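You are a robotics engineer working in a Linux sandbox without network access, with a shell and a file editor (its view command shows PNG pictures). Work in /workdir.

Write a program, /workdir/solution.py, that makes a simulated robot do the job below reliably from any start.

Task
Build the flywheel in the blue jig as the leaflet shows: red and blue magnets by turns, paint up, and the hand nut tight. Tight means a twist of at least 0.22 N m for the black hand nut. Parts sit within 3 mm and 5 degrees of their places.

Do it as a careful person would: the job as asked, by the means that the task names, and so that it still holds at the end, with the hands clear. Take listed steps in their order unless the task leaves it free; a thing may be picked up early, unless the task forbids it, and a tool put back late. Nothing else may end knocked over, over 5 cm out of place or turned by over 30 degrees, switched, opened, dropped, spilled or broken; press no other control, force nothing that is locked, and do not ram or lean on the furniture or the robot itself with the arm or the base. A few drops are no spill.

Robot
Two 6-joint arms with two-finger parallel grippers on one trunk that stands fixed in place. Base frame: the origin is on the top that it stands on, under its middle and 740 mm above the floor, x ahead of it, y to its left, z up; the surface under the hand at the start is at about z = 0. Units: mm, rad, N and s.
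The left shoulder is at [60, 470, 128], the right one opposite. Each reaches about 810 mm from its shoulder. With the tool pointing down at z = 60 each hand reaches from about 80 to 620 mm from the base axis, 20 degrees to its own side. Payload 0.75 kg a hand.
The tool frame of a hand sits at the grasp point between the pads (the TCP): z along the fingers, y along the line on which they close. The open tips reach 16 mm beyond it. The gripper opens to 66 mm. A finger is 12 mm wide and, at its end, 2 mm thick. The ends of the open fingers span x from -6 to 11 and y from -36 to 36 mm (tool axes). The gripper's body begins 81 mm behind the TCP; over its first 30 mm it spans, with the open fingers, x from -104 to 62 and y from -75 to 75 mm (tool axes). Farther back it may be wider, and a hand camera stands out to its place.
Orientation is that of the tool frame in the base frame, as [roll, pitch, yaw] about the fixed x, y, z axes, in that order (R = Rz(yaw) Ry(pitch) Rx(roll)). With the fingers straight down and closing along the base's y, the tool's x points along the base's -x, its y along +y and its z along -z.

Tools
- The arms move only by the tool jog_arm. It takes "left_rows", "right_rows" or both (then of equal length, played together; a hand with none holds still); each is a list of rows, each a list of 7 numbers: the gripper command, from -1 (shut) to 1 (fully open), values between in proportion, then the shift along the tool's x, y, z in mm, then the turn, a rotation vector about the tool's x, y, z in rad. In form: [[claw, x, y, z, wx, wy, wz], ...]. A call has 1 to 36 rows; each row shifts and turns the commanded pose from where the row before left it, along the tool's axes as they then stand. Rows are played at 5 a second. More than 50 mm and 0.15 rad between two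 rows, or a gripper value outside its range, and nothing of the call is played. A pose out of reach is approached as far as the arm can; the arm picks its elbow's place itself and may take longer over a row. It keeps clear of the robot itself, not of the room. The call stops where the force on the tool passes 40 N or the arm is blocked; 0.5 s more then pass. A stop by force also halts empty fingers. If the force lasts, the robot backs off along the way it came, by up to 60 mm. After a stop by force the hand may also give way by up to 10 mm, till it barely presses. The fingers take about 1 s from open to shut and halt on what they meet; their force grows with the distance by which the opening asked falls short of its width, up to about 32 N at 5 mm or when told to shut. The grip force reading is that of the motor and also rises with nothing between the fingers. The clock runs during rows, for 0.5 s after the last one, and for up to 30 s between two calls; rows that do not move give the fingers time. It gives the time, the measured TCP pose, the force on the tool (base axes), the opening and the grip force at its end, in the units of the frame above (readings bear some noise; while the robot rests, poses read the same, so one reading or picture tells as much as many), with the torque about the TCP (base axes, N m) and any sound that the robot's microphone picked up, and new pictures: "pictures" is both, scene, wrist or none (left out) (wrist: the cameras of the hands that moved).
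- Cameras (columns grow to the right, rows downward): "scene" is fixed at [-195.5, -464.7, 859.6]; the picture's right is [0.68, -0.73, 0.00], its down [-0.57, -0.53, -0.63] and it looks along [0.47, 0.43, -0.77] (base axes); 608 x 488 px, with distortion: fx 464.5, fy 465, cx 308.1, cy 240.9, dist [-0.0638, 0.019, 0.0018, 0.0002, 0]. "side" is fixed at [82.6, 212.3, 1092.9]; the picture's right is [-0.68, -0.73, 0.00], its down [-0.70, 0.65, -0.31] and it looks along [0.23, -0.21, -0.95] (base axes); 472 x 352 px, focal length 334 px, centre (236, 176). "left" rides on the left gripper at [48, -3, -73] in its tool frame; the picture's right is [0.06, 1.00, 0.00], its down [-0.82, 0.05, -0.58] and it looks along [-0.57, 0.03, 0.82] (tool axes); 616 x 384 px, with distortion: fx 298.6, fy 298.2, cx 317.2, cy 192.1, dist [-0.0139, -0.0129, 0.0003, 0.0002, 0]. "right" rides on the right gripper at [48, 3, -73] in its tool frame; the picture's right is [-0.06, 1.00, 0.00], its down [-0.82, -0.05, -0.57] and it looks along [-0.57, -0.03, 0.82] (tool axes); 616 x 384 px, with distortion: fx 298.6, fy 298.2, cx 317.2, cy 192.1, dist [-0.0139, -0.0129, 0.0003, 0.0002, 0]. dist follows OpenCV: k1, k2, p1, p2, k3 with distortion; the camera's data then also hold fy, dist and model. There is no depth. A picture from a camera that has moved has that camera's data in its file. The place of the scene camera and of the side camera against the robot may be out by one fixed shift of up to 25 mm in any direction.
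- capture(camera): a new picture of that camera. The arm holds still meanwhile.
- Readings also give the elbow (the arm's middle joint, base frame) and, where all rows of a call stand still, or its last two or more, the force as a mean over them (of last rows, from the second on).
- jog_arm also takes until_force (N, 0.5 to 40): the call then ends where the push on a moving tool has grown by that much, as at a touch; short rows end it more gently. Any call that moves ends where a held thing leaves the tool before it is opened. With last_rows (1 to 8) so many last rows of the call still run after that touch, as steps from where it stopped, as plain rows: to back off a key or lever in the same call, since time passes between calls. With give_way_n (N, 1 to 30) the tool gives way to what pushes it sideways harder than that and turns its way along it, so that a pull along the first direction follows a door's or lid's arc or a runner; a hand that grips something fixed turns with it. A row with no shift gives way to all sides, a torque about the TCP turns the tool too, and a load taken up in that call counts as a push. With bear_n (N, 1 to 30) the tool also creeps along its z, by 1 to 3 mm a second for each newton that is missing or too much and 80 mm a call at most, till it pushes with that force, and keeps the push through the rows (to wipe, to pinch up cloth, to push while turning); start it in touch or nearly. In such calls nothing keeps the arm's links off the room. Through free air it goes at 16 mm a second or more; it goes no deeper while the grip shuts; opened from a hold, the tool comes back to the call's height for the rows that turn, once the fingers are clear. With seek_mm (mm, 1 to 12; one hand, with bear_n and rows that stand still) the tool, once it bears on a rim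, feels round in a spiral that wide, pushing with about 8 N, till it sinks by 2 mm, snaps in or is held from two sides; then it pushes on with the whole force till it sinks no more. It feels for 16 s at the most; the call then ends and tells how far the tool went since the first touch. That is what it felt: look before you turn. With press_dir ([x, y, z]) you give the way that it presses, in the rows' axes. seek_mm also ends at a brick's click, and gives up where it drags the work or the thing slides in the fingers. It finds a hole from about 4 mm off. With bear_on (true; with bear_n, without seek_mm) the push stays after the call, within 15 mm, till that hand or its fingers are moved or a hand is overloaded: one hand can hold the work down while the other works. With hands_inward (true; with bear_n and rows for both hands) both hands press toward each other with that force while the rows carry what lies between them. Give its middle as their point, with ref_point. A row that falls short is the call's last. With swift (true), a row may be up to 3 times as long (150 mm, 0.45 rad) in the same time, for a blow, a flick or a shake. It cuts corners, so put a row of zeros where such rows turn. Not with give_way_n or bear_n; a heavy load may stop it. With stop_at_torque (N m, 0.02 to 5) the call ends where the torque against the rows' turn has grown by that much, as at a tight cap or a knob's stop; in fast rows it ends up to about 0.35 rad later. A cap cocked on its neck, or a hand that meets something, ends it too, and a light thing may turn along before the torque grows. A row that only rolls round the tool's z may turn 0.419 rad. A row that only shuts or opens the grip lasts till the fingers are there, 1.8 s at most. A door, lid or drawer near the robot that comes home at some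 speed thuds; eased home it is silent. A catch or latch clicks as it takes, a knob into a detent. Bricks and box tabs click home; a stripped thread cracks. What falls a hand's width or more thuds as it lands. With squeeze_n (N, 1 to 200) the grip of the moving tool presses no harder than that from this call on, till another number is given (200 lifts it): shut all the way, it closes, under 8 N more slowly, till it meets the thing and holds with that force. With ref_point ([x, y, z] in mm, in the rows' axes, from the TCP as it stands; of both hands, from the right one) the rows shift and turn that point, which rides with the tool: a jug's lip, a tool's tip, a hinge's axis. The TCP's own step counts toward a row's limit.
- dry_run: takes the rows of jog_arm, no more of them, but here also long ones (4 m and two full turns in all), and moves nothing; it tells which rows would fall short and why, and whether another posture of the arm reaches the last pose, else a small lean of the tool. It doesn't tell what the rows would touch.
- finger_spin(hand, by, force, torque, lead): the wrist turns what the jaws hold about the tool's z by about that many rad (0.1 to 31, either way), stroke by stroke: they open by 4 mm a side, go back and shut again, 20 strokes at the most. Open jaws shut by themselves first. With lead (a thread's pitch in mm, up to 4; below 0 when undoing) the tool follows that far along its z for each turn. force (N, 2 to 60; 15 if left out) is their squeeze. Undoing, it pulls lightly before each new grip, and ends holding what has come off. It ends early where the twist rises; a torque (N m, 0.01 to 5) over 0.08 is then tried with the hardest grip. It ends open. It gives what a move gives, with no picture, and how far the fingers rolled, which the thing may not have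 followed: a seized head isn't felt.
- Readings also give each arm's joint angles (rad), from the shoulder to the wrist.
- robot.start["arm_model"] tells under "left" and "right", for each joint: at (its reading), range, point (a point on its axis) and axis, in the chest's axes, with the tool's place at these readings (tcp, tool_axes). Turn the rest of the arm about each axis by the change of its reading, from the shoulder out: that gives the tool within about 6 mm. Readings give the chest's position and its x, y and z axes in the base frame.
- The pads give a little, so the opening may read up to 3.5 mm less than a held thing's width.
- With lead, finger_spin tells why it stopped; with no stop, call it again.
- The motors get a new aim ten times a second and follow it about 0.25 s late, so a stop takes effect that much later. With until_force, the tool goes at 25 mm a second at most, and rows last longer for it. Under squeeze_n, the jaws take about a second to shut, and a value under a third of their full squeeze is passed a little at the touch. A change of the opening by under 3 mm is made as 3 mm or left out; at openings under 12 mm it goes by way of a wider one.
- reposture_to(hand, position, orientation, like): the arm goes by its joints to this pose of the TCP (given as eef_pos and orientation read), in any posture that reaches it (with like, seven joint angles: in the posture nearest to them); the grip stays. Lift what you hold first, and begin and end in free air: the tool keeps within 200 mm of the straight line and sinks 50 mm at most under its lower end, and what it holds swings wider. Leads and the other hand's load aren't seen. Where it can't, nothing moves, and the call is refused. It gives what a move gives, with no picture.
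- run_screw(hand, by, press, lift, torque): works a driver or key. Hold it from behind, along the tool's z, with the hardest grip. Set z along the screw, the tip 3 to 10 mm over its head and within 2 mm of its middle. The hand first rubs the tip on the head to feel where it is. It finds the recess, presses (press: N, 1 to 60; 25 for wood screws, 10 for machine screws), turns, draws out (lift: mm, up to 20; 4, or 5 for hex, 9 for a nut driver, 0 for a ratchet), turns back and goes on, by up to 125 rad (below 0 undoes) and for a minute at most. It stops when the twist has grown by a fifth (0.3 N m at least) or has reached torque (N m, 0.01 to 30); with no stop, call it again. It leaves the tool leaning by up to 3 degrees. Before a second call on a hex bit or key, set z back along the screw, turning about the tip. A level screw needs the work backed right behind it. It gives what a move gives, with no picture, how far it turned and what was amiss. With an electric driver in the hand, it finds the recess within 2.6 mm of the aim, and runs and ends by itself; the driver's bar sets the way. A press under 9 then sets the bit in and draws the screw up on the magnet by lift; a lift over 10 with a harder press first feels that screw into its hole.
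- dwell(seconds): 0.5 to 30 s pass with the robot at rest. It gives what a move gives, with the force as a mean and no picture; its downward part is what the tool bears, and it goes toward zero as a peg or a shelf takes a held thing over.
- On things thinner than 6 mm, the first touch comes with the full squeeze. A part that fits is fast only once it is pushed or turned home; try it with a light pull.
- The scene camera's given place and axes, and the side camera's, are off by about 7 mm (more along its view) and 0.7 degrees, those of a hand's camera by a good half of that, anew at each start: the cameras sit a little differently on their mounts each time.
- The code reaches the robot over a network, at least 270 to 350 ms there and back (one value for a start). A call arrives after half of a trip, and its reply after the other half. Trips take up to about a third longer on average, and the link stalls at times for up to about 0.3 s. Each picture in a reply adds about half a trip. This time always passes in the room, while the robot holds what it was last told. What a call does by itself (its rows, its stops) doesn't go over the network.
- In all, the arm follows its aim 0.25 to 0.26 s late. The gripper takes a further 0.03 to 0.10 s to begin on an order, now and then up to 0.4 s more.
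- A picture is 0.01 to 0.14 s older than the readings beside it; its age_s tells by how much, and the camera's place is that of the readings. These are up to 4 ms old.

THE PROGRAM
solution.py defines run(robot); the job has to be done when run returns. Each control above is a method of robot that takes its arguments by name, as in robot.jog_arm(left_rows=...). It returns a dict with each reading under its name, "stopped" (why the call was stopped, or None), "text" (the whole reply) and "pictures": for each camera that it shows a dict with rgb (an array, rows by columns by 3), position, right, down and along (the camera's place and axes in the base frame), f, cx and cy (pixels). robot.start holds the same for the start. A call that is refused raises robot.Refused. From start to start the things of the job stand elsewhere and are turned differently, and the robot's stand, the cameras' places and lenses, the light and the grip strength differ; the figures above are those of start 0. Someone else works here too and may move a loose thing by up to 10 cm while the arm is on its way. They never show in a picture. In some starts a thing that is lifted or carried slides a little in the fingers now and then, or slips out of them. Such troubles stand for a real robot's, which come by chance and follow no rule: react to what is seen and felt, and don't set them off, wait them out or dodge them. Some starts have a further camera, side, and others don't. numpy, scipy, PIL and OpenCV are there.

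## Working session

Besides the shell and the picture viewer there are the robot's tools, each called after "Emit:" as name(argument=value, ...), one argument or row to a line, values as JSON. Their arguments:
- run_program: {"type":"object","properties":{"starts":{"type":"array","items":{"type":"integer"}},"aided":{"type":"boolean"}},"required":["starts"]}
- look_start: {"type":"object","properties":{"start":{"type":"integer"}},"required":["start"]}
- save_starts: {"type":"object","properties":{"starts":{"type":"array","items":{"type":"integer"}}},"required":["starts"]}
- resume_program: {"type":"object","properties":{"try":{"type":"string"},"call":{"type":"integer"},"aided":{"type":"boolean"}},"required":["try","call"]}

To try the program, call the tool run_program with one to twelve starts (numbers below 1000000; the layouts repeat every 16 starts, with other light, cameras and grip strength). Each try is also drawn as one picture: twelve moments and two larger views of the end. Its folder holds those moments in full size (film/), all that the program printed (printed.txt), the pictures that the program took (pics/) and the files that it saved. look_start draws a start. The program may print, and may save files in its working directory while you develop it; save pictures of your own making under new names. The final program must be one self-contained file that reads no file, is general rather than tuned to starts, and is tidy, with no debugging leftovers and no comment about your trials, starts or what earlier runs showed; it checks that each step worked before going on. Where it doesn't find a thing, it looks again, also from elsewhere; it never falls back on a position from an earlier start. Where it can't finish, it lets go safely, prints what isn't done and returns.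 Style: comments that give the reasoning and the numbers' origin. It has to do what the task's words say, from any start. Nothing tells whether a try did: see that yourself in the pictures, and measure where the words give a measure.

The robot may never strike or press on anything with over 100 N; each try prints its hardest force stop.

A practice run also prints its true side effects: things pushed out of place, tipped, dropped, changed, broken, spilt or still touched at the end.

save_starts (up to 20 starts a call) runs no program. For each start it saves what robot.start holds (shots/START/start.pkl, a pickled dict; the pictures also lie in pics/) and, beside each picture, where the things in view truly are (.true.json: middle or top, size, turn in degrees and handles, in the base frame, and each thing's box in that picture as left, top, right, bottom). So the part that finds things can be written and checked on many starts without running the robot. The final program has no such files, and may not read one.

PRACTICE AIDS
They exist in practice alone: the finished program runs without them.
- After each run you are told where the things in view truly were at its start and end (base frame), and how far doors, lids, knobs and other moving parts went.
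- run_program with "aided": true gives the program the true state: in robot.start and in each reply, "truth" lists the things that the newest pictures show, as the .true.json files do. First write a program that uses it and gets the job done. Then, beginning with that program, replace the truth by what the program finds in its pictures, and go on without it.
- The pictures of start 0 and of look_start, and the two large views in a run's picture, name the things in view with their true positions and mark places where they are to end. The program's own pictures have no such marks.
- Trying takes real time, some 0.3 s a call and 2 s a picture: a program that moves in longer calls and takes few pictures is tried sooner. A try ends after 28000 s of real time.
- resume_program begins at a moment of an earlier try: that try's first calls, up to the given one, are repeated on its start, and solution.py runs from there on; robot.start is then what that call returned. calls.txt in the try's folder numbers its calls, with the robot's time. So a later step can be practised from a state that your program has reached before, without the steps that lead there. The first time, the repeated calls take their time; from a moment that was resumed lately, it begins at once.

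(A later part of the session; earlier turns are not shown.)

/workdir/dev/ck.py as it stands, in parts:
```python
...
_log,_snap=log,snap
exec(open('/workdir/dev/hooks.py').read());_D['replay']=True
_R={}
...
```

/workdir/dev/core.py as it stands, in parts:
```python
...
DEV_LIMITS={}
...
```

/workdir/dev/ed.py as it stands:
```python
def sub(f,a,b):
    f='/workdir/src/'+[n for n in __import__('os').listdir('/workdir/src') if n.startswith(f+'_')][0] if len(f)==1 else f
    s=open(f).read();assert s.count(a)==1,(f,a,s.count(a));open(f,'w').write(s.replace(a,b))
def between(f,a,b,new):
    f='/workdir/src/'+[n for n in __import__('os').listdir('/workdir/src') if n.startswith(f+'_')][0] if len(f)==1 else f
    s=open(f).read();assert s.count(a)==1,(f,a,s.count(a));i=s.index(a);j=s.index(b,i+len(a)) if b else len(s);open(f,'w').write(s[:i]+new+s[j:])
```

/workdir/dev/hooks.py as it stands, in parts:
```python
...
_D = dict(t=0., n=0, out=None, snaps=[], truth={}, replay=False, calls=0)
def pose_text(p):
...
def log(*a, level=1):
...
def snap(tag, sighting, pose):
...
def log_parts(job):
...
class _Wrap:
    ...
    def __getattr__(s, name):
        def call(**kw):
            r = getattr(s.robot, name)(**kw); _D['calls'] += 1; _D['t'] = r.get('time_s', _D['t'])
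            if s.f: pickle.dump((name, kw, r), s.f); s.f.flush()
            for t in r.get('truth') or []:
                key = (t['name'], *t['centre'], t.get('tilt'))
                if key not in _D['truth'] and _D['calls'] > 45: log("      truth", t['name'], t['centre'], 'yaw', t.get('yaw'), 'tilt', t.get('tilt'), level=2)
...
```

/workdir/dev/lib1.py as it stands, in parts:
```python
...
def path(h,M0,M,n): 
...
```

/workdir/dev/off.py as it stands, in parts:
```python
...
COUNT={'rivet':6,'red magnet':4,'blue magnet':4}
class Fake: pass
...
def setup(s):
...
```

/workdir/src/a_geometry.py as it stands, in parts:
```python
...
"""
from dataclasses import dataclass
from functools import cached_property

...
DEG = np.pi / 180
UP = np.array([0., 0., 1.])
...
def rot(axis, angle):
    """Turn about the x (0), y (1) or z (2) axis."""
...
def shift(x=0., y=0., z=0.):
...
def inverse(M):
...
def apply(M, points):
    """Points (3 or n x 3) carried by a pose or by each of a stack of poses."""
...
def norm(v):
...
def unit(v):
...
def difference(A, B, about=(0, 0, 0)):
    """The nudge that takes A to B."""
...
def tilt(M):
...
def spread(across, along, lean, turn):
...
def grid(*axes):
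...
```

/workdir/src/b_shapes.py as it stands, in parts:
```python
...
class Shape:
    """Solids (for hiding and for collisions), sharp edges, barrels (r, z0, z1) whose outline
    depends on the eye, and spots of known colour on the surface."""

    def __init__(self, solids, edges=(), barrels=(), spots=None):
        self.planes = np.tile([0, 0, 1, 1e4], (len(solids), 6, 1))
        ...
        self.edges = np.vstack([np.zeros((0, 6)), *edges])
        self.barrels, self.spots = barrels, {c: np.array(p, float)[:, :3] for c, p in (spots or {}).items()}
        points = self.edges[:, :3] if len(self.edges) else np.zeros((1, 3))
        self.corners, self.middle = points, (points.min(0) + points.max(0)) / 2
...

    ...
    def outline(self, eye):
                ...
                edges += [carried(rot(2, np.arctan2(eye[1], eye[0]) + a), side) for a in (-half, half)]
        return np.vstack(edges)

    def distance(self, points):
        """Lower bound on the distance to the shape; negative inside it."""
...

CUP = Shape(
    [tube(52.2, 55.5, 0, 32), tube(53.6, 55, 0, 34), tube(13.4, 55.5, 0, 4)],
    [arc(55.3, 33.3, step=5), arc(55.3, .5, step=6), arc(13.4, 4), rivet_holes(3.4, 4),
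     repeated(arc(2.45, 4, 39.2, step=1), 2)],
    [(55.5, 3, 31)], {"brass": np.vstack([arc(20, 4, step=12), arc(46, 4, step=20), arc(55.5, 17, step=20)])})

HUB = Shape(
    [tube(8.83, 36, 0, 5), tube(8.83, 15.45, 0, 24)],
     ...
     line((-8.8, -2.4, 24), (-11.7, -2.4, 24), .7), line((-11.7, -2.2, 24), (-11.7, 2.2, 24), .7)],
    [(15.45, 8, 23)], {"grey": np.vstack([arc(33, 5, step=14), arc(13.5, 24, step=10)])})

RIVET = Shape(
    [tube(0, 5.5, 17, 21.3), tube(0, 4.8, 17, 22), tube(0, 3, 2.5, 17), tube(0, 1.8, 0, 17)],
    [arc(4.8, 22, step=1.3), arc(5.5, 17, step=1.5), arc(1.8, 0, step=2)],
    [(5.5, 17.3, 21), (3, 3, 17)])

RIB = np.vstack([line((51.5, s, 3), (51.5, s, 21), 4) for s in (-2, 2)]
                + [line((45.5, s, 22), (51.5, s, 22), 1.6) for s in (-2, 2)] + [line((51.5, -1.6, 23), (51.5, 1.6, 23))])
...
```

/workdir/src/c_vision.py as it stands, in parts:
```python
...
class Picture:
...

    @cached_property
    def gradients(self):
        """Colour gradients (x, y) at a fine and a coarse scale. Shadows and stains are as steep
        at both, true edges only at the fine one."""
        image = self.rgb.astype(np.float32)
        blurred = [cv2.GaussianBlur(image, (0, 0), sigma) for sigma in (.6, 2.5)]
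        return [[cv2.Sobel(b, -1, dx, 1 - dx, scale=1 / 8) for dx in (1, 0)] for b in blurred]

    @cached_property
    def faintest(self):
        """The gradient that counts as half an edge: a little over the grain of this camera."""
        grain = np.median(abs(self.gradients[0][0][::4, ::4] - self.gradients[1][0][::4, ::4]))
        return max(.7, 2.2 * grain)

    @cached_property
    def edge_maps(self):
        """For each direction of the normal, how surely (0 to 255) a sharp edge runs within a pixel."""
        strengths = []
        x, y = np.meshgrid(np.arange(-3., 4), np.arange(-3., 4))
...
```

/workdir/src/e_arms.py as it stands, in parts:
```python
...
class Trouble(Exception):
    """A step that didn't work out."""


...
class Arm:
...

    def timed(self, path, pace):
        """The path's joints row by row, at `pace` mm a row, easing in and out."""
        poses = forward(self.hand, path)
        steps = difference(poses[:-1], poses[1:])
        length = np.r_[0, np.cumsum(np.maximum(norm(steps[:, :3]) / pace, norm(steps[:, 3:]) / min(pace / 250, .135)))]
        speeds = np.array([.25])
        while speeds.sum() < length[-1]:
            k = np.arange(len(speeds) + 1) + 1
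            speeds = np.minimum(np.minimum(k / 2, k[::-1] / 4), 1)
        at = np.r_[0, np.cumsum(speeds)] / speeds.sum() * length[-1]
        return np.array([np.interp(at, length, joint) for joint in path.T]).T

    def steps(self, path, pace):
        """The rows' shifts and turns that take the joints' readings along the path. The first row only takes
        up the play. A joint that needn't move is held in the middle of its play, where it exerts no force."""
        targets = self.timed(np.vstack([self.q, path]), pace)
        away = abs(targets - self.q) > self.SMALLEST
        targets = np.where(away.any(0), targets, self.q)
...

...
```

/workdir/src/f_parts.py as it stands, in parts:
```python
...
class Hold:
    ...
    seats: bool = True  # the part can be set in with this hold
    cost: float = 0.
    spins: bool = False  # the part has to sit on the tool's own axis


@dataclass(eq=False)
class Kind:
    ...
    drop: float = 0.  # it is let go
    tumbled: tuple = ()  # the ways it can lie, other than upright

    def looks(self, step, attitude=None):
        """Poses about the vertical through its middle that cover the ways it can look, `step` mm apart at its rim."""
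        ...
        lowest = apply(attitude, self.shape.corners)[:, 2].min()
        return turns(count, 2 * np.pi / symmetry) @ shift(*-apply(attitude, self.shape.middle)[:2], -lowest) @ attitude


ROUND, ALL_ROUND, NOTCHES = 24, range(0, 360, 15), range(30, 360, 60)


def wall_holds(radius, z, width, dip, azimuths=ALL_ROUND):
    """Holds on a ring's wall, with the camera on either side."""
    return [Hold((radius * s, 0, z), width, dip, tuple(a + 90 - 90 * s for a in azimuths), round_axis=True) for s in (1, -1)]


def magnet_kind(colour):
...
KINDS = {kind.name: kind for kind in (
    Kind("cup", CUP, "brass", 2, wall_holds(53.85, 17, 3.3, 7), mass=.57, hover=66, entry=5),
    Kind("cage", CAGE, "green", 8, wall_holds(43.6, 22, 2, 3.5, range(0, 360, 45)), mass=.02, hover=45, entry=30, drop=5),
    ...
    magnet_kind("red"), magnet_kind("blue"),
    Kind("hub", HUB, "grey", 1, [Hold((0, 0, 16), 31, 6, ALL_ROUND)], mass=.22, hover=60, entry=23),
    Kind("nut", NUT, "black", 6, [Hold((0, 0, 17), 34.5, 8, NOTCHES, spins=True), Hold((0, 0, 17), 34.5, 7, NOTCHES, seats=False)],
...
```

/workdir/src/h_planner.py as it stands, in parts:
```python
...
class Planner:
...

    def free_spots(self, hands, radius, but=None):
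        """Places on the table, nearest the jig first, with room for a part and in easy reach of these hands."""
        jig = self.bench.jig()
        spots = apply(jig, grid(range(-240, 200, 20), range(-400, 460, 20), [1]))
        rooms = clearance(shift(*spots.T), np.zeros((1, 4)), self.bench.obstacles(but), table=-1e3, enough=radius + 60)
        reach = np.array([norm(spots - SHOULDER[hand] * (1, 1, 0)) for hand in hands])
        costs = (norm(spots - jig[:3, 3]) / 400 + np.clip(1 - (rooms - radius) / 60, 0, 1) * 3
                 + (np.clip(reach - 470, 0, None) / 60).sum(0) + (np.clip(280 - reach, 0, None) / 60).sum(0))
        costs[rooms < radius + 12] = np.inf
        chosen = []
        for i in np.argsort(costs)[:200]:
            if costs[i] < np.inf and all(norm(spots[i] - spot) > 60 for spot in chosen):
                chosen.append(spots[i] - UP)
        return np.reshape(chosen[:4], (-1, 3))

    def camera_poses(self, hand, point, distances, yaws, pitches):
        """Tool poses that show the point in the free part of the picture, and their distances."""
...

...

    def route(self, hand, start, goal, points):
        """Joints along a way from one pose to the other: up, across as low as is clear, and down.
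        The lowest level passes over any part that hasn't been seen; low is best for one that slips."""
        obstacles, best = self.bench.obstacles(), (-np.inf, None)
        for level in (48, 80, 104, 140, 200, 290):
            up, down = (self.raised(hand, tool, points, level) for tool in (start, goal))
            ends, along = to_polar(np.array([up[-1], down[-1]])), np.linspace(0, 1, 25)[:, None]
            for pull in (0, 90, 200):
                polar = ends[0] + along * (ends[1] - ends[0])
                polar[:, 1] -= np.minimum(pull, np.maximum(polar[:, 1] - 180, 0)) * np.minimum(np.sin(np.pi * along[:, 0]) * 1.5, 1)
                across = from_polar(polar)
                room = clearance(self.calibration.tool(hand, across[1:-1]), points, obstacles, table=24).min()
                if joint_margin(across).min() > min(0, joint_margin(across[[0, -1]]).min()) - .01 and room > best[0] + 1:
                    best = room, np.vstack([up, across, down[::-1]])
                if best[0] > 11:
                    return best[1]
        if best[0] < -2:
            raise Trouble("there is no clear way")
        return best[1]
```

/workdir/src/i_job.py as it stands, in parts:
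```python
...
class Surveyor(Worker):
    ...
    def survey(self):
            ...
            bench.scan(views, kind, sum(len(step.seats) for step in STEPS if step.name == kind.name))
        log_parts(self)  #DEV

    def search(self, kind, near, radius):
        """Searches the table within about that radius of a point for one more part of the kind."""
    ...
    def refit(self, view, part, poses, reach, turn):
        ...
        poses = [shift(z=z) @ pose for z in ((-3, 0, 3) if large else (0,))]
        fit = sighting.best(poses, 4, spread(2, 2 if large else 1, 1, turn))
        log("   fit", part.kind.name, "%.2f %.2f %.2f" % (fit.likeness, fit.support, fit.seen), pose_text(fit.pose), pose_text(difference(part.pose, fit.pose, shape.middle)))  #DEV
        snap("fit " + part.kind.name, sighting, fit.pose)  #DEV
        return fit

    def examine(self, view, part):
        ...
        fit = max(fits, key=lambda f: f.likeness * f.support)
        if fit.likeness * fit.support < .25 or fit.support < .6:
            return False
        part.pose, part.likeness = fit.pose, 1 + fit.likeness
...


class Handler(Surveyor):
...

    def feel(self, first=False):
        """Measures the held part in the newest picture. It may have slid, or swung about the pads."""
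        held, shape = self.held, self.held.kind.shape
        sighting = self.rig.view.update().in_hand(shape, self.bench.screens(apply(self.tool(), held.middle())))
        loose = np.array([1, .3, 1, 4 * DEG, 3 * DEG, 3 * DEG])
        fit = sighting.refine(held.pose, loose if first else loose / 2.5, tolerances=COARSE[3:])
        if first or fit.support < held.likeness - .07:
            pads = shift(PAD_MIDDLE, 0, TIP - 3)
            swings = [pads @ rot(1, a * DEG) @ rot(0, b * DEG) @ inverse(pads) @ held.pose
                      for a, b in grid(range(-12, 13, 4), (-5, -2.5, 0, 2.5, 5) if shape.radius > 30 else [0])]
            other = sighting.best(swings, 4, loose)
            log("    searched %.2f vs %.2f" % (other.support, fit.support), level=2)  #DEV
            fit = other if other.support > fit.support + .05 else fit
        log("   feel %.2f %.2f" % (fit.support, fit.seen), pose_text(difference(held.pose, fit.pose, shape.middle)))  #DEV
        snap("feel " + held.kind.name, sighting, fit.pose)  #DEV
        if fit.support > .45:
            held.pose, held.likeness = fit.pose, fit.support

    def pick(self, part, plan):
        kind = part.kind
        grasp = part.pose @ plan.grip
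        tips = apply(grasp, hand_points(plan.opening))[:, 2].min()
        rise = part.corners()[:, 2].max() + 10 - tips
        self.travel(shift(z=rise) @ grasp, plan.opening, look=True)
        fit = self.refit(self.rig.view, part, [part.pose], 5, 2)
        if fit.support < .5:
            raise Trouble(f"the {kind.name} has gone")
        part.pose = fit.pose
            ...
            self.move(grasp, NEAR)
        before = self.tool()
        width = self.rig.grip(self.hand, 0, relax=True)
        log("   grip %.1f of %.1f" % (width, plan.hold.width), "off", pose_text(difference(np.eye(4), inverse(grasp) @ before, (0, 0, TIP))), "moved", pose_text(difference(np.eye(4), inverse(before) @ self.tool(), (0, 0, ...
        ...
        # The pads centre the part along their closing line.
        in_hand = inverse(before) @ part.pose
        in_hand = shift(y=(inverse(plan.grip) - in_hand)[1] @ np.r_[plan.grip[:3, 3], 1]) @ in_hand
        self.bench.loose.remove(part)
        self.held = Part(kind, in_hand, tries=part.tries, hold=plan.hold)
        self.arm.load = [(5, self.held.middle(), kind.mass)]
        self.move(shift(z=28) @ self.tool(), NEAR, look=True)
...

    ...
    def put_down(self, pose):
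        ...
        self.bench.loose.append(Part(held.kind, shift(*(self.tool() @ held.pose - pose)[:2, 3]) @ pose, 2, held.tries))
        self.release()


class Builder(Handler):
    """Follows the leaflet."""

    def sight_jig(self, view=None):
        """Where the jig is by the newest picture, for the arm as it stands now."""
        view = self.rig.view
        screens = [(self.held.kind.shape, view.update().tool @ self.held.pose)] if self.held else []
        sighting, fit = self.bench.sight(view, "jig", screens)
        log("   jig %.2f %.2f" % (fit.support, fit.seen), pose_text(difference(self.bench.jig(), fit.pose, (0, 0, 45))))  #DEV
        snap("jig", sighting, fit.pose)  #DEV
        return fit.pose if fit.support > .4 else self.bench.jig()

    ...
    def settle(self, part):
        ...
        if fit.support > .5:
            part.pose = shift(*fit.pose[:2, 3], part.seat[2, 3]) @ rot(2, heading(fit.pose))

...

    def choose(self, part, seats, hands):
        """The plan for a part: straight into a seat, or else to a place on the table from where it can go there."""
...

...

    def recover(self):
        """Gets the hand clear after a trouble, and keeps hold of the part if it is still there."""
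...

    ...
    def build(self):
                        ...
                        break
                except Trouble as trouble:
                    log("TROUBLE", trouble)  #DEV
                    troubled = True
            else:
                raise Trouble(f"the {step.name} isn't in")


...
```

```bash
cd /workdir/dev; cat > /tmp/e3.py <<'EOF'
import sys; sys.path.insert(0,'/workdir/dev')
from ed import *
between('e',"    def timed(self, path, pace):","    def steps(",'''    def timed(self, path, pace):
        """The path's joints row by row, at up to `pace` mm a row. The arm slows for corners, which it
        would else cut, and comes to rest gently so that it doesn't run on."""
        poses = forward(self.hand, path)
        steps = difference(poses[:-1], poses[1:])
        # Turns of the tool and of the arm's heavy joints count as lengths, too.
        lengths = np.max([norm(steps[:, :3]), 340 * norm(steps[:, 3:]), 250 * abs(np.diff(path, axis=0))[:, :3].max(1)], 0)
        way, moving = np.r_[0, np.cumsum(lengths)], norm(steps[:, :3]) > .05
        directions = unit(steps[moving, :3])
        corners = way[:-1][moving][1:][(directions[1:] * directions[:-1]).sum(1) < .7]
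        along = np.linspace(0, way[-1] + 1e-6, 200)
        squares = [25 + 30 * along, 4 + 10 * along[::-1], *(64 + 30 * abs(along - corner) for corner in corners)]
        times = np.cumsum(along[1] / np.minimum(np.sqrt(np.min(squares, 0)), pace))
        at = np.interp(np.linspace(times[0], times[-1], int(times[-1]) + 2), times, along)
        return np.array([np.interp(at, way, joint) for joint in path.T]).T

''')
# shapes
sub('b','''    @cached_property
    def bound(self):
        """The radius of a ball about the middle that holds all of it."""
        return max(self.radius, norm(self.corners - self.middle).max())
''','''    @cached_property
    def bound(self):
        """The radius of a ball about the middle that holds all of it."""
        return max(self.radius, norm(self.corners - self.middle).max())

    @cached_property
    def filled(self):
        """The same without its bores."""
        shape = copy(self)
        shape.rings = np.c_[self.rings[:, :2], np.full(len(self.rings), -1e4), self.rings[:, 3]]
        return shape

    def marked(self, edges):
        """The same with these edges alone."""
        shape = copy(self)
        shape.edges, shape.barrels, shape.spots = edges, (), {}
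        return shape
''')
sub('a',"from dataclasses import dataclass\n","from copy import copy\nfrom dataclasses import dataclass\n")
sub('b','''CUP = Shape(''','''PIN_HOLES = repeated(arc(2.45, 4, 39.2, step=1), 2)
CUP = Shape(''')
sub('b','''rivet_holes(3.4, 4),
     repeated(arc(2.45, 4, 39.2, step=1), 2)],''','''rivet_holes(3.4, 4), PIN_HOLES],''')
between('b',"HUB = Shape(","    [(15.45, 8, 23)]",'''KEYWAY = np.vstack([line((-8.8, y, 24), (-11.7, y, 24), .7) for y in (-2.4, 2.4)] + [line((-11.7, -2.2, 24), (-11.7, 2.2, 24), .7)])
HUB = Shape(
    [tube(8.83, 36, 0, 5), tube(8.83, 15.45, 0, 24)],
    [arc(36.2, 5, step=4), arc(36.2, 0, step=5), rivet_holes(3.3, 5), arc(15.45, 24),
     arc(8.83, 24, span=(-2.85, 2.85), step=2), KEYWAY],
''')
between('b',"RIVET = Shape(","RIB = ",'''RIVET = Shape(
    [tube(0, 5.5, 17, 21.3), tube(0, 4.8, 17, 22), tube(0, 3, 4, 17), tube(0, 1.7, 0, 17)],
    [arc(4.8, 22, step=1.3), arc(5.5, 17, step=1.5), arc(1.7, 0, step=2)],
    [(5.5, 17.3, 21), (3, 4, 17)], brims=[(3, 4)])

''')
sub('b','''    """Solids (for hiding and for collisions), sharp edges, barrels (r, z0, z1) whose outline
    depends on the eye, and spots of known colour on the surface."""

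    def __init__(self, solids, edges=(), barrels=(), spots=None):''','''    """Solids (for hiding and for collisions), sharp edges, and spots of known colour on the surface. The
    outlines of barrels (r, z0, z1) depend on the eye; so do those of brims (r, z), where a barrel tapers off."""

    def __init__(self, solids, edges=(), barrels=(), spots=None, brims=()):''')
sub('b',"        self.barrels, self.spots = barrels, {c: np.array(p, float)[:, :3] for c, p in (spots or {}).items()}\n",
"        self.barrels, self.brims = barrels, brims\n        self.spots = {colour: np.array(points, float)[:, :3] for colour, points in (spots or {}).items()}\n")
sub('b',"        return np.vstack(edges)\n\n    def distance","""        if norm(eye[:2]) < .7 * eye[2]:
            edges += [arc(r, z, step=1) for r, z in self.brims]
        return np.vstack(edges)

    def distance""")
# kinds
sub('f',"    tumbled: tuple = ()  # the ways it can lie, other than upright\n","    tumbled: tuple = ()  # the ways it can lie, other than upright\n    mark: np.ndarray = None  # the few edges that tell its sixths of a turn apart\n")
sub('f',"hover=66, entry=5)","hover=66, entry=5, mark=PIN_HOLES)")
sub('f',"hover=60, entry=23)","hover=60, entry=23, mark=KEYWAY)")
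sub('f',"        return turns(count, 2 * np.pi / symmetry) @ shift(*-apply(attitude, self.shape.middle)[:2], -lowest) @ attitude\n",
'''        return turns(count, 2 * np.pi / symmetry) @ shift(*-apply(attitude, self.shape.middle)[:2], -lowest) @ attitude

    def turned(self, sighting, pose):
        """The pose turned by the sixths that put the part's mark where the picture shows it."""
        if self.mark is None:
            return pose
        sighting = copy(sighting)
        sighting.members = [(self.shape.marked(self.mark), np.eye(4))]
        log("     marks", np.array([sighting.slide(p, .1)[0] for p in pose @ turns(6)]), level=2)  #DEV
        return max(pose @ turns(6), key=lambda turned: sighting.slide(turned, .1)[0])
''')
# planner
between('h',"    def free_spots(","    def camera_poses(",'''    def free_spots(self, hands, radius, but=None):
        """Places on the table, the best first, with room for a part and in easy reach of these hands."""
        jig = self.bench.jig()
        spots = apply(jig, grid(range(-240, 200, 15), range(-400, 460, 15), [1]))
        rooms = clearance(shift(*spots.T), np.zeros((1, 4)), self.bench.obstacles(but), table=-1e3, enough=radius + 60)
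        reach = np.array([norm(spots - SHOULDER[hand] * (1, 1, 0)) for hand in hands])
        costs = (norm(spots - jig[:3, 3]) / 400 + 3 * np.clip(1 - (rooms - radius) / 60, 0, 1) ** 2
                 + (np.clip(abs(reach - 380) - 90, 0, None) ** 2).sum(0) / 50 ** 2)
        costs[rooms < radius + 9] = np.inf
        chosen = []
        for i in np.argsort(costs)[:400]:
            if costs[i] < np.inf and all(norm(spots[i] - spot) > 40 for spot in chosen):
                chosen.append(spots[i] - UP)
        return chosen[:8]

''')
between('h',"    def route(",None,'''    def route(self, hand, start, goal, points):
        """Joints along a way from one pose to the other: up, across as low as is clear, and down.
        The lowest level passes over any part that hasn't been seen; low is best for one that slips."""
        obstacles, best = [(shape.filled, pose) for shape, pose in self.bench.obstacles()], (-np.inf, None)
        for level in (48, 80, 102, 140, 200, 290):
            up, down = (self.raised(hand, tool, points, level) for tool in (start, goal))
            ends = to_polar(np.array([up[-1], down[-1]]))
            along = np.linspace(0, 1, 5 + int(abs(ends[1] - ends[0]) @ (500, 1, 1, 50, 100, 50) / 16))[:, None]
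            for pull in (0, 90, 200):
                polar = ends[0] + along * (ends[1] - ends[0])
                polar[:, 1] -= np.minimum(pull, np.maximum(polar[:, 1] - 180, 0)) * np.minimum(np.sin(np.pi * along[:, 0]) * 1.5, 1)
                across = from_polar(polar)
                rooms = clearance(self.calibration.tool(hand, across), points, obstacles, table=24)
                # Beside a tall thing, no level gives more room than the ends have.
                lack = min(12, rooms[[0, -1]].min() - 1 if level > 100 else 12) - rooms.min()
                if joint_margin(across).min() < min(0, joint_margin(across[[0, -1]]).min()) - .01:
                    continue
                if lack < 0 < rooms.min():
                    return np.vstack([up, across, down[::-1]])
                if rooms.min() > best[0] + 1:
                    best = rooms.min(), np.vstack([up, across, down[::-1]])
        if best[0] < 1:
            raise Trouble("there is no clear way")
        return best[1]
''')
# job
sub('e','''    """A step that didn't work out."""
''','''    """Something didn't work out, and may be tried again."""


class Defeat(Exception):
    """There is nothing left to try."""
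''')
sub('i','''        fit = sighting.best(poses, 4, spread(2, 2 if large else 1, 1, turn))
''','''        fit = sighting.best(poses, 4, spread(2, 2 if large else 1, 1, turn))
        if turn > 2:
            fit.pose = part.kind.turned(sighting, fit.pose)
''')
sub('i',"        if fit.likeness * fit.support < .25 or fit.support < .6:\n","        if fit.likeness * fit.support < .22:\n")
between('i',"    def feel(self, first=False):","    def pick(",'''    def feel(self, first=False):
        """Measures the held part in the newest picture. It may have slid, or swung about the pads. But what
        lies behind it has edges too, so only a clearly better fit counts as a change."""
        held, shape = self.held, self.held.kind.shape
        sighting = self.rig.view.update().in_hand(shape, self.bench.screens(apply(self.tool(), held.middle())))
        loose = np.array([1, .3, 1, 4 * DEG, 3 * DEG, 3 * DEG])
        fit = sighting.refine(held.pose, loose if first else loose / 2, self.gripped, COARSE[3:])
        changed = first
        if first or fit.support < held.likeness - .1:
            pads, large = shift(PAD_MIDDLE, 0, TIP - 3), shape.radius > 30
            angles = grid(range(-12, 13, 4), (-6, -3, 0, 3, 6) if large else [0])
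            if fit.support < .4:
                angles = np.vstack([angles, grid([*range(-80, -12, 6), *range(18, 81, 6)], [0])])
            other = sighting.best([pads @ rot(1, a) @ rot(0, b) @ inverse(pads) @ held.pose for a, b in angles * DEG], 4, loose)
            log("    searched %.2f vs %.2f" % (other.support, fit.support), level=2)  #DEV
            if other.support > fit.support + (.06 if large else .18):
                fit, changed = other, True
        log("   feel %.2f %.2f" % (fit.support, fit.seen), pose_text(difference(held.pose, fit.pose, shape.middle)), "*" * changed)  #DEV
        snap("feel " + held.kind.name, sighting, fit.pose)  #DEV
        if fit.support > .35:
            held.pose = fit.pose
            if changed:
                self.gripped, held.likeness = fit.pose, fit.support

''')
sub('i','''        if fit.support < .5:
            raise Trouble(f"the {kind.name} has gone")''','''        if fit.likeness * fit.support < .15:
            raise Trouble(f"the {kind.name} has gone")''')
sub('i',"width = self.rig.grip(self.hand, 0, relax=True)","width = self.rig.grip(self.hand, 0)")
sub('i',"        in_hand = inverse(before) @ part.pose\n","        in_hand = inverse(self.tool()) @ part.pose\n")
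sub('i',"        before = self.tool()\n","        before = self.tool()  #DEV\n")
sub('i',"        self.held = Part(kind, in_hand, tries=part.tries, hold=plan.hold)\n","        self.held, self.gripped = Part(kind, in_hand, tries=part.tries, hold=plan.hold), in_hand\n")
between('i',"    def choose(self, part, seats, hands):","    def recover(",'''    def seating(self, part, seats, hands):
        """The best plan that takes a part straight into a seat, or None."""
        kind = part.kind
        order = np.arange(len(seats)) // kind.symmetry * (.6 if kind.name == "rivet" else 0)
        plans = [self.planner.plan(hand, part, self.bench.jig() @ shift(z=kind.drop) @ seats, order, True) for hand in hands]
        return min((plan for plan in plans if plan), key=lambda plan: plan.cost + (plan.hand == "left"), default=None)

    def staging(self, part, seats, hands):
        """The best plan that stands a part on the table, where a new grip can take it into a seat, or None."""
        kind, found = part.kind, []
        for hand in hands:
            for spot in self.planner.free_spots({hand, "right"}, norm(kind.shape.corners[:, :2]).max(), part):
                poses = shift(*spot) @ turns(18)
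                plan = self.planner.plan(hand, part, poses, np.zeros(len(poses)), False)
                if plan:
                    plan.spot, pose = poses[plan.goal], part.pose
                    staged = Part(kind, plan.spot)
                    part.pose = pose if part.hold else plan.spot @ shift(z=-1e3)  # it is no longer in its own way
                    onward = self.seating(staged, seats, SIDE)
                    part.pose = pose
                    if onward:
                        plan.cost += onward.cost
                        found.append(plan)
                if sum(plan.hand == hand for plan in found) > 1:
                    break
        return min(found, key=lambda plan: plan.cost, default=None)

    def choose(self, part, seats, hands):
        """The plan for a part, or None. A detour has to be much easier than the straight way."""
        direct = self.seating(part, seats, hands)
        if direct and direct.cost < 7 + 3 * part.tries:
            return direct
        detour = self.staging(part, seats, hands)
        return detour if detour and (not direct or detour.cost < direct.cost - 2 - 3 * part.tries) else direct

    def fetch(self, step):
        """Takes up a part for the step, if it is where it was last seen."""
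        kind, bench = KINDS[step.name], self.bench
        if not any(part.kind is kind for part in bench.loose):
            bench.mistaken = []
            if not self.search(kind, bench.jig()[:3, 3], 600):
                raise Defeat(f"no {kind.name} was found")
        part = max((part for part in bench.loose if part.kind is kind), key=lambda p: p.likeness - p.tries / 3)
        seats, hands = self.free_seats(step)[1], sorted(SIDE, key=lambda hand: norm(SHOULDER[hand] - part.middle()))
        plan = self.choose(part, seats, hands)
        log("PART", kind.name, pose_text(part.pose), plan and (plan.hand, round(float(plan.cost), 1)))  #DEV
        self.use(plan.hand if plan else hands[0])
        view = self.look_at(part.middle(), 135 + kind.shape.radius, part.pose @ plan.grip if plan else None, part)
        if not self.examine(view, part):
            bench.loose.remove(part)
            bench.mistaken.append(part)
            self.search(kind, part.middle(), 120)
            return
        plan = self.choose(part, seats, [self.hand])
        part.tries += 1
        if not plan:
            raise Trouble(f"the {kind.name} can't be reached")
        log("   plan cost %.1f" % plan.cost, "lean %.0f" % (180 - tilt(part.pose @ plan.grip) / DEG), "opening", plan.opening, "goal", plan.goal if plan.spot is None else pose_text(plan.spot))  #DEV
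        self.pick(part, plan)

    def deliver(self, step):
        """Sets the held part in, or puts it down for a better grip."""
        nominal, seats = self.free_seats(step)
        plan = self.choose(self.held, seats, [self.hand])
        log("   deliver", plan and ("cost %.1f" % plan.cost, pose_text(seats[plan.goal]) if plan.spot is None else "spot " + pose_text(plan.spot)))  #DEV
        if not plan:
            self.lay_down()
        elif plan.spot is None:
            self.set_in(seats[plan.goal], nominal[plan.goal])
        else:
            self.put_down(plan.spot)

''')
sub('h',"    cost: float\n\n\nclass Planner","    cost: float\n    spot: np.ndarray = None  # where it is stood on the table, if it doesn't go straight to its seat\n\n\nclass Planner")
sub('i','''        self.release()


class Builder''','''        self.release()

    def lay_down(self):
        """Puts the held part on a free place as it hangs in the fingers."""
        held = self.held
        for spot in self.planner.free_spots([self.hand], held.kind.shape.bound + 15):
            bearing = np.arctan2(*(spot - SHOULDER[self.hand])[1::-1])
            pose = downward(bearing, 0) @ held.pose
            points = np.vstack([apply(pose, held.kind.shape.corners), apply(downward(bearing, 0), hand_points(0))])
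            return self.put_down(shift(*(spot - apply(pose, held.kind.shape.middle))[:2], 1 - points[:, 2].min()) @ pose)
        raise Defeat(f"there is no room to put the {held.kind.name} down")


class Builder''')
sub('i','''            part.pose = shift(*fit.pose''','''            part.pose = shift(*fit.pose''')
sub('i','''                raise Trouble(f"the {step.name} isn't in")''','''                raise Defeat(f"the {step.name} isn't in")''')
sub('i',"    except Trouble as trouble:\n        print(","    except (Trouble, Defeat) as trouble:\n        print(")
sub('i','''                    log("TROUBLE", trouble)  #DEV
''','''                    dev_trouble(trouble)  #DEV
''')
sub('i',"        log_parts(self)  #DEV\n","        log_parts(self)  #DEV\n        dev_examine_all(self)  #DEV\n")
open('/workdir/dev/hooks.py','a').write('''def dev_trouble(trouble):
    log("TROUBLE", trouble); _D['troubles'] = _D.get('troubles', 0) + 1
    if _D['troubles'] > DEV_LIMITS.get('troubles', 12): raise Defeat("dev: too many troubles")
def dev_examine_all(job):
    if not DEV_LIMITS.get('examine'): return
    for p in sorted(job.bench.loose, key=lambda p: -p.pose[1, 3]):
        try:
            job.use(min(SIDE, key=lambda h: norm(SHOULDER[h] - p.middle()))); log("EXAMINE", p.kind.name, pose_text(p.pose))
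            log("  ->", job.examine(job.look_at(p.middle(), 135 + p.kind.shape.radius, None, p), p))
        except Trouble as t: log("TROUBLE", t)
''')
sub('/workdir/dev/hooks.py',"            if s.f: pickle.dump((name, kw, r), s.f); s.f.flush()\n","            if s.f: pickle.dump((name, kw, r), s.f); s.f.flush()\n            if _D['t'] > DEV_LIMITS.get('time', 1e9) and not _D.get('late'): _D['late'] = 1; raise Defeat('dev: time')\n")
EOF
python3 /tmp/e3.py; cat > plantest.py <<'EOF'
from off import *
exec(open('hooks.py').read().split('def log')[0])
for s in map(int,sys.argv[1:]):
  f=f'/tmp/bench{s}.pkl'
  d,rig,b,views=setup(s)
  for kind in KINDS.values(): b.scan(views,kind,COUNT.get(kind.name,1))
  rb=Fake();rb.start=d['start'];job=Builder(rb);job.rig=rig;job.bench=b;job.planner=Planner(rig.calibration,b)
  for step in STEPS:
    kind=KINDS[step.name]
    for part in [p for p in b.loose if p.kind is kind]:
        t=time.time();nom,seats=job.free_seats(step)
        plan=job.choose(part,seats,sorted(SIDE,key=lambda hand:norm(SHOULDER[hand]-part.middle())));k=0
        if not plan: print(kind.name,pose_text(part.pose),'NO PLAN');b.loose.remove(part)
        else:
          t1=time.time();spot=plan.spot
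          b.loose.remove(part);goal=(b.jig()@shift(z=kind.hover)@seats[plan.goal] if spot is None else spot)@plan.grip
          try: path=job.planner.route(plan.hand,shift(z=28)@part.pose@plan.grip,goal,swept_points(plan.hold.width,Part(kind,inverse(plan.grip))));top=apply(rig.calibration.tool(plan.hand,path[5:-5])@inverse(plan.grip),(0,0,0))[:,2].min()
          except Trouble: top=-1
          if plan.cost>4.5 or spot is not None or top<0 or top>110 or kind.name=='cup': print(' ',kind.name,pose_text(part.pose),plan.hand,'cost %.1f lean %.0f'%(plan.cost,180-tilt(part.pose@plan.grip)/DEG),plan.opening,plan.goal,'' if spot is None else pose_text(spot),'level %.0f'%top,'t %.2f %.2f'%(t1-t,time.time()-t1))
          k=plan.goal if spot is None else 0
        b.seated.append(Part(kind,seats[k],seat=nom[k]))
EOF
export OMP_NUM_THREADS=1; (python3 plantest.py 0 1 2 3 4 5 6 7 > /tmp/p0.txt 2>&1 &) ; python3 plantest.py 8 9 10 11 12 13 14 15 2>&1 | grep -v fits | cut -c1-150; sleep 15; cat /tmp/p0.txt | grep -v fits| cut -c1-150
```

```text
8 jig from scene 0.85 [301.1   11.64] 0.7206797973811849
  cup (208.3 204.2 -0.5 t0.0 h35.0) left cost 0.9 lean 10 13.3 0  level 101 t 0.17 0.05
  blue magnet (444.9 -256.1 -0.0 t0.0 h72.0) right cost 5.3 lean 30 16.2 0  level 96 t 0.01 0.06
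9 jig from scene 0.93 [322.01 -68.79] 0.23856801064984118
  cup (375.2 339.2 -0.5 t0.0 h60.0) left cost 0.6 lean 0 13.3 2 (155.1 -3.1 0.0 t0.0 h40.0) level 47 t 1.13 0.01
10 jig from scene 0.88 [300.28 -99.98] 0.6069685776037101
  cup (256.6 59.6 -0.5 t0.0 h170.0) right cost 3.2 lean 10 13.3 1  level 80 t 0.23 0.04
  rivet (660.1 -289.4 -0.0 t0.0 h0.0) right cost 4.4 lean 30 21 10 (172.9 -85.1 0.0 t0.0 h-160.0) level 79 t 0.62 0.11
11 jig from scene 0.70 [333.98 -93.12] 0.14636081166180667
  cup (237.5 66.1 -0.5 t0.0 h170.0) right cost 3.0 lean 10 13.3 1  level 101 t 0.22 0.05
12 jig from scene 0.88 [334.88 -70.99] -0.31322858327198805
  cup (269.8 133.5 -0.5 t0.0 h45.0) left cost 2.3 lean 0 13.3 1 (117.4 63.9 0.0 t0.0 h20.0) level 47 t 1.33 0.01
13 jig from scene 0.77 [306.   -44.58] -0.8670666268993286
  cup (405.3 137.2 -0.5 t0.0 h5.0) left cost 4.0 lean 20 13.3 0  level 101 t 0.12 0.04
14 jig from scene 0.96 [327.77 -55.19] 0.4389408187668522
  cup (167.0 -104.3 -0.5 t0.0 h80.0) right cost 0.5 lean 10 13.3 0  level 100 t 0.32 0.04
  nut (660.7 -377.4 -0.0 t0.0 h0.0) right cost 4.2 lean 30 44.5 2 (157.5 -83.2 0.0 t0.0 h40.0) level 197 t 0.20 0.20
15 jig from scene 0.91 [260.54  77.09] 0.33790069731576666
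  cup (62.4 143.4 -0.5 t0.0 h65.0) left cost 0.6 lean 10 13.3 1  level 99 t 0.26 0.06
bar (602.6 -250.3 -0.0 t0.0 h98.7) NO PLAN
  nut (498.8 -254.5 -0.0 t0.0 h45.0) right cost 0.6 lean 0 44.5 1 (104.5 -71.6 0.0 t0.0 h20.0) level 48 t 0.51 0.04
0 jig from scene 0.93 [329.72  -5.51] -0.5943473857397082
  cup (130.0 106.3 -0.5 t0.0 h120.0) left cost 0.9 lean 10 13.3 1  level 101 t 0.22 0.04
  red magnet (119.4 -25.6 -0.0 t0.0 h172.8) right cost 5.9 lean 30 16.2 0  level 91 t 0.02 0.06
  blue magnet (184.4 -240.8 -0.0 t0.0 h-100.8) right cost 4.9 lean 20 16.2 0  level 90 t 0.01 0.11
1 jig from scene 0.89 [ 267.05 -143.31] 0.09774257697522
  cup (180.6 29.6 -0.5 t0.0 h45.0) right cost 0.7 lean 10 13.3 0  level 101 t 0.27 0.05
2 jig from scene 0.84 [ 303.81 -184.34] -0.10922130876490808
  cup (212.0 -17.4 -0.5 t0.0 h170.0) right cost 0.5 lean 10 13.3 1  level 101 t 0.25 0.06
  cage (235.7 176.1 -0.0 t0.0 h39.4) right cost 4.6 lean 20 12 5  level 89 t 0.06 0.09
3 jig from scene 0.92 [223.9   32.02] 0.5708231008137126
  cup (222.6 258.6 -0.5 t0.0 h90.0) left cost 0.5 lean 10 13.3 0  level 100 t 0.19 0.05
rivet (491.4 246.9 -0.0 t0.0 h0.0) NO PLAN
  blue magnet (109.5 -185.9 -0.0 t0.0 h0.0) right cost 1.7 lean 0 16.2 0  level 290 t 0.03 0.10
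4 jig from scene 0.88 [298.66  14.31] 0.41596144616531167
  cup (189.3 215.8 -0.5 t0.0 h60.0) left cost 0.9 lean 10 13.3 0  level 80 t 0.17 0.05
  blue magnet (465.4 -233.6 -0.0 t0.0 h-100.8) right cost 6.1 lean 30 16.2 0  level 80 t 0.02 0.09
liner (584.4 53.5 -0.0 t0.0 h0.0) NO PLAN
  nut (550.9 -279.4 -0.0 t0.0 h30.0) right cost 0.9 lean 10 44.5 10 (157.0 -14.7 0.0 t0.0 h-160.0) level 78 t 0.26 0.10
5 jig from scene 0.89 [276.61  22.23] -0.7486720040279736
  cup (241.5 209.8 -0.5 t0.0 h40.0) left cost 0.5 lean 10 13.3 0  level 101 t 0.16 0.04
  rivet (30.9 -94.7 -0.0 t0.0 h0.0) right cost 2.7 lean 20 21 6 (126.1 -134.9 0.0 t0.0 h120.0) level 37 t 1.60 0.02
  liner (525.9 104.5 -0.0 t0.0 h0.0) left cost 8.7 lean 40 12.4 1  level 127 t 1.78 0.12
6 jig from scene 0.85 [ 321.85 -192.19] 0.38623277666023376
  cup (221.6 5.3 -0.5 t0.0 h70.0) right cost 0.5 lean 10 13.3 0  level 101 t 0.19 0.04
  rivet (587.0 -464.7 -0.0 t0.0 h0.0) right cost 2.6 lean 20 21 8 (180.2 -188.9 0.0 t0.0 h160.0) level 97 t 0.59 0.10
  cage (248.7 171.5 -0.0 t0.0 h28.1) right cost 4.8 lean 20 12 3  level 91 t 0.06 0.08
7 jig from scene 0.87 [242.11  60.26] 0.922198852261415
  cup (158.7 229.4 -0.5 t0.0 h135.0) left cost 0.5 lean 10 13.3 1  level 101 t 0.19 0.06
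  red magnet (369.9 -105.1 5.0 t0.0 h-28.8) right cost 1.8 lean 0 16.2 12 (107.1 -70.7 0.0 t0.0 h-120.0) level 48 t 0.47 0.01
  blue magnet (208.6 -214.5 -0.0 t0.0 h-72.0) right cost 2.8 lean 0 16.2 12 (107.1 -70.7 0.0 t0.0 h-120.0) level 48 t 0.43 0.01
  liner (534.0 174.7 -0.0 t0.0 h0.0) left cost 10.0 lean 40 12.4 14  level 95 t 1.94 0.14
  nut (518.5 -198.5 -0.0 t0.0 h45.0) right cost 2.8 lean 20 44.5 5 (107.1 -70.7 0.0 t0.0 h100.0) level 80 t 0.45 0.06
```

```bash
cd /workdir && wc -l src/* dev/*.py && cat build.py
```

```text
   194 src/a_geometry.py
   280 src/b_shapes.py
   292 src/c_vision.py
   127 src/d_calibration.py
   235 src/e_arms.py
   122 src/f_parts.py
   220 src/g_bench.py
   245 src/h_planner.py
   517 src/i_job.py
    12 dev/a.py
    67 dev/cal1.py
    47 dev/cal2.py
    19 dev/ck.py
     6 dev/cl.py
    31 dev/core.py
    14 dev/dbg1.py
     6 dev/ed.py
    71 dev/eng.py
    36 dev/exp12.py
    82 dev/hooks.py
    17 dev/kin.py
    28 dev/lagfit.py
    10 dev/lagfit2.py
    43 dev/lagfit3.py
    39 dev/lib0.py
    92 dev/lib1.py
    40 dev/m2.py
    34 dev/m3.py
    11 dev/m4.py
    26 dev/m5.py
    53 dev/m6.py
    27 dev/meas.py
    17 dev/mont.py
    22 dev/mv.py
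    40 dev/off.py
    45 dev/pfit.py
    11 dev/pic.py
    21 dev/plantest.py
    13 dev/prep.py
    37 dev/replay.py
    11 dev/show.py
     7 dev/sn.py
    14 dev/stiff.py
     8 dev/t.py
    15 dev/t1.py
    49 dev/t2.py
    25 dev/t3.py
    36 dev/t4.py
    36 dev/t5.py
     8 dev/tr.py
  3458 total
"""python3 build.py [final] [name=count ...] [resume=RUN:CALL]"""
import glob,sys,re
src=''.join(open(f).read() for f in sorted(glob.glob('/workdir/src/[a-z]_*.py')))
L=src.splitlines(True)
if 'final' in sys.argv:
    src=''.join(l.replace('  #FINAL','') for l in L if not l.rstrip().endswith('#DEV'))
else:
    src=''.join(l for l in L if not l.rstrip().endswith('#FINAL'))
    opt=dict(a.split('=') for a in sys.argv[1:] if '=' in a);res=opt.pop('resume',None)
    lim={k.replace('_',' '):int(v) for k,v in opt.items()}
    src+='\n\nDEV_LIMITS=%r\n'%lim+open('/workdir/dev/hooks.py').read()
    if res:
        import base64,zlib
        run,call=res.split(':');f=glob.glob(f'/workdir/runs/{run}*/ck/{int(call):04d}.pkl')[0]
        src+='\n_D["resume"]=%r\n'%base64.b64encode(zlib.compress(open(f,'rb').read())).decode()
compile(src,'solution.py','exec')
open('/workdir/solution.py','w').write(src);print(len(src.splitlines()),'lines')
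```

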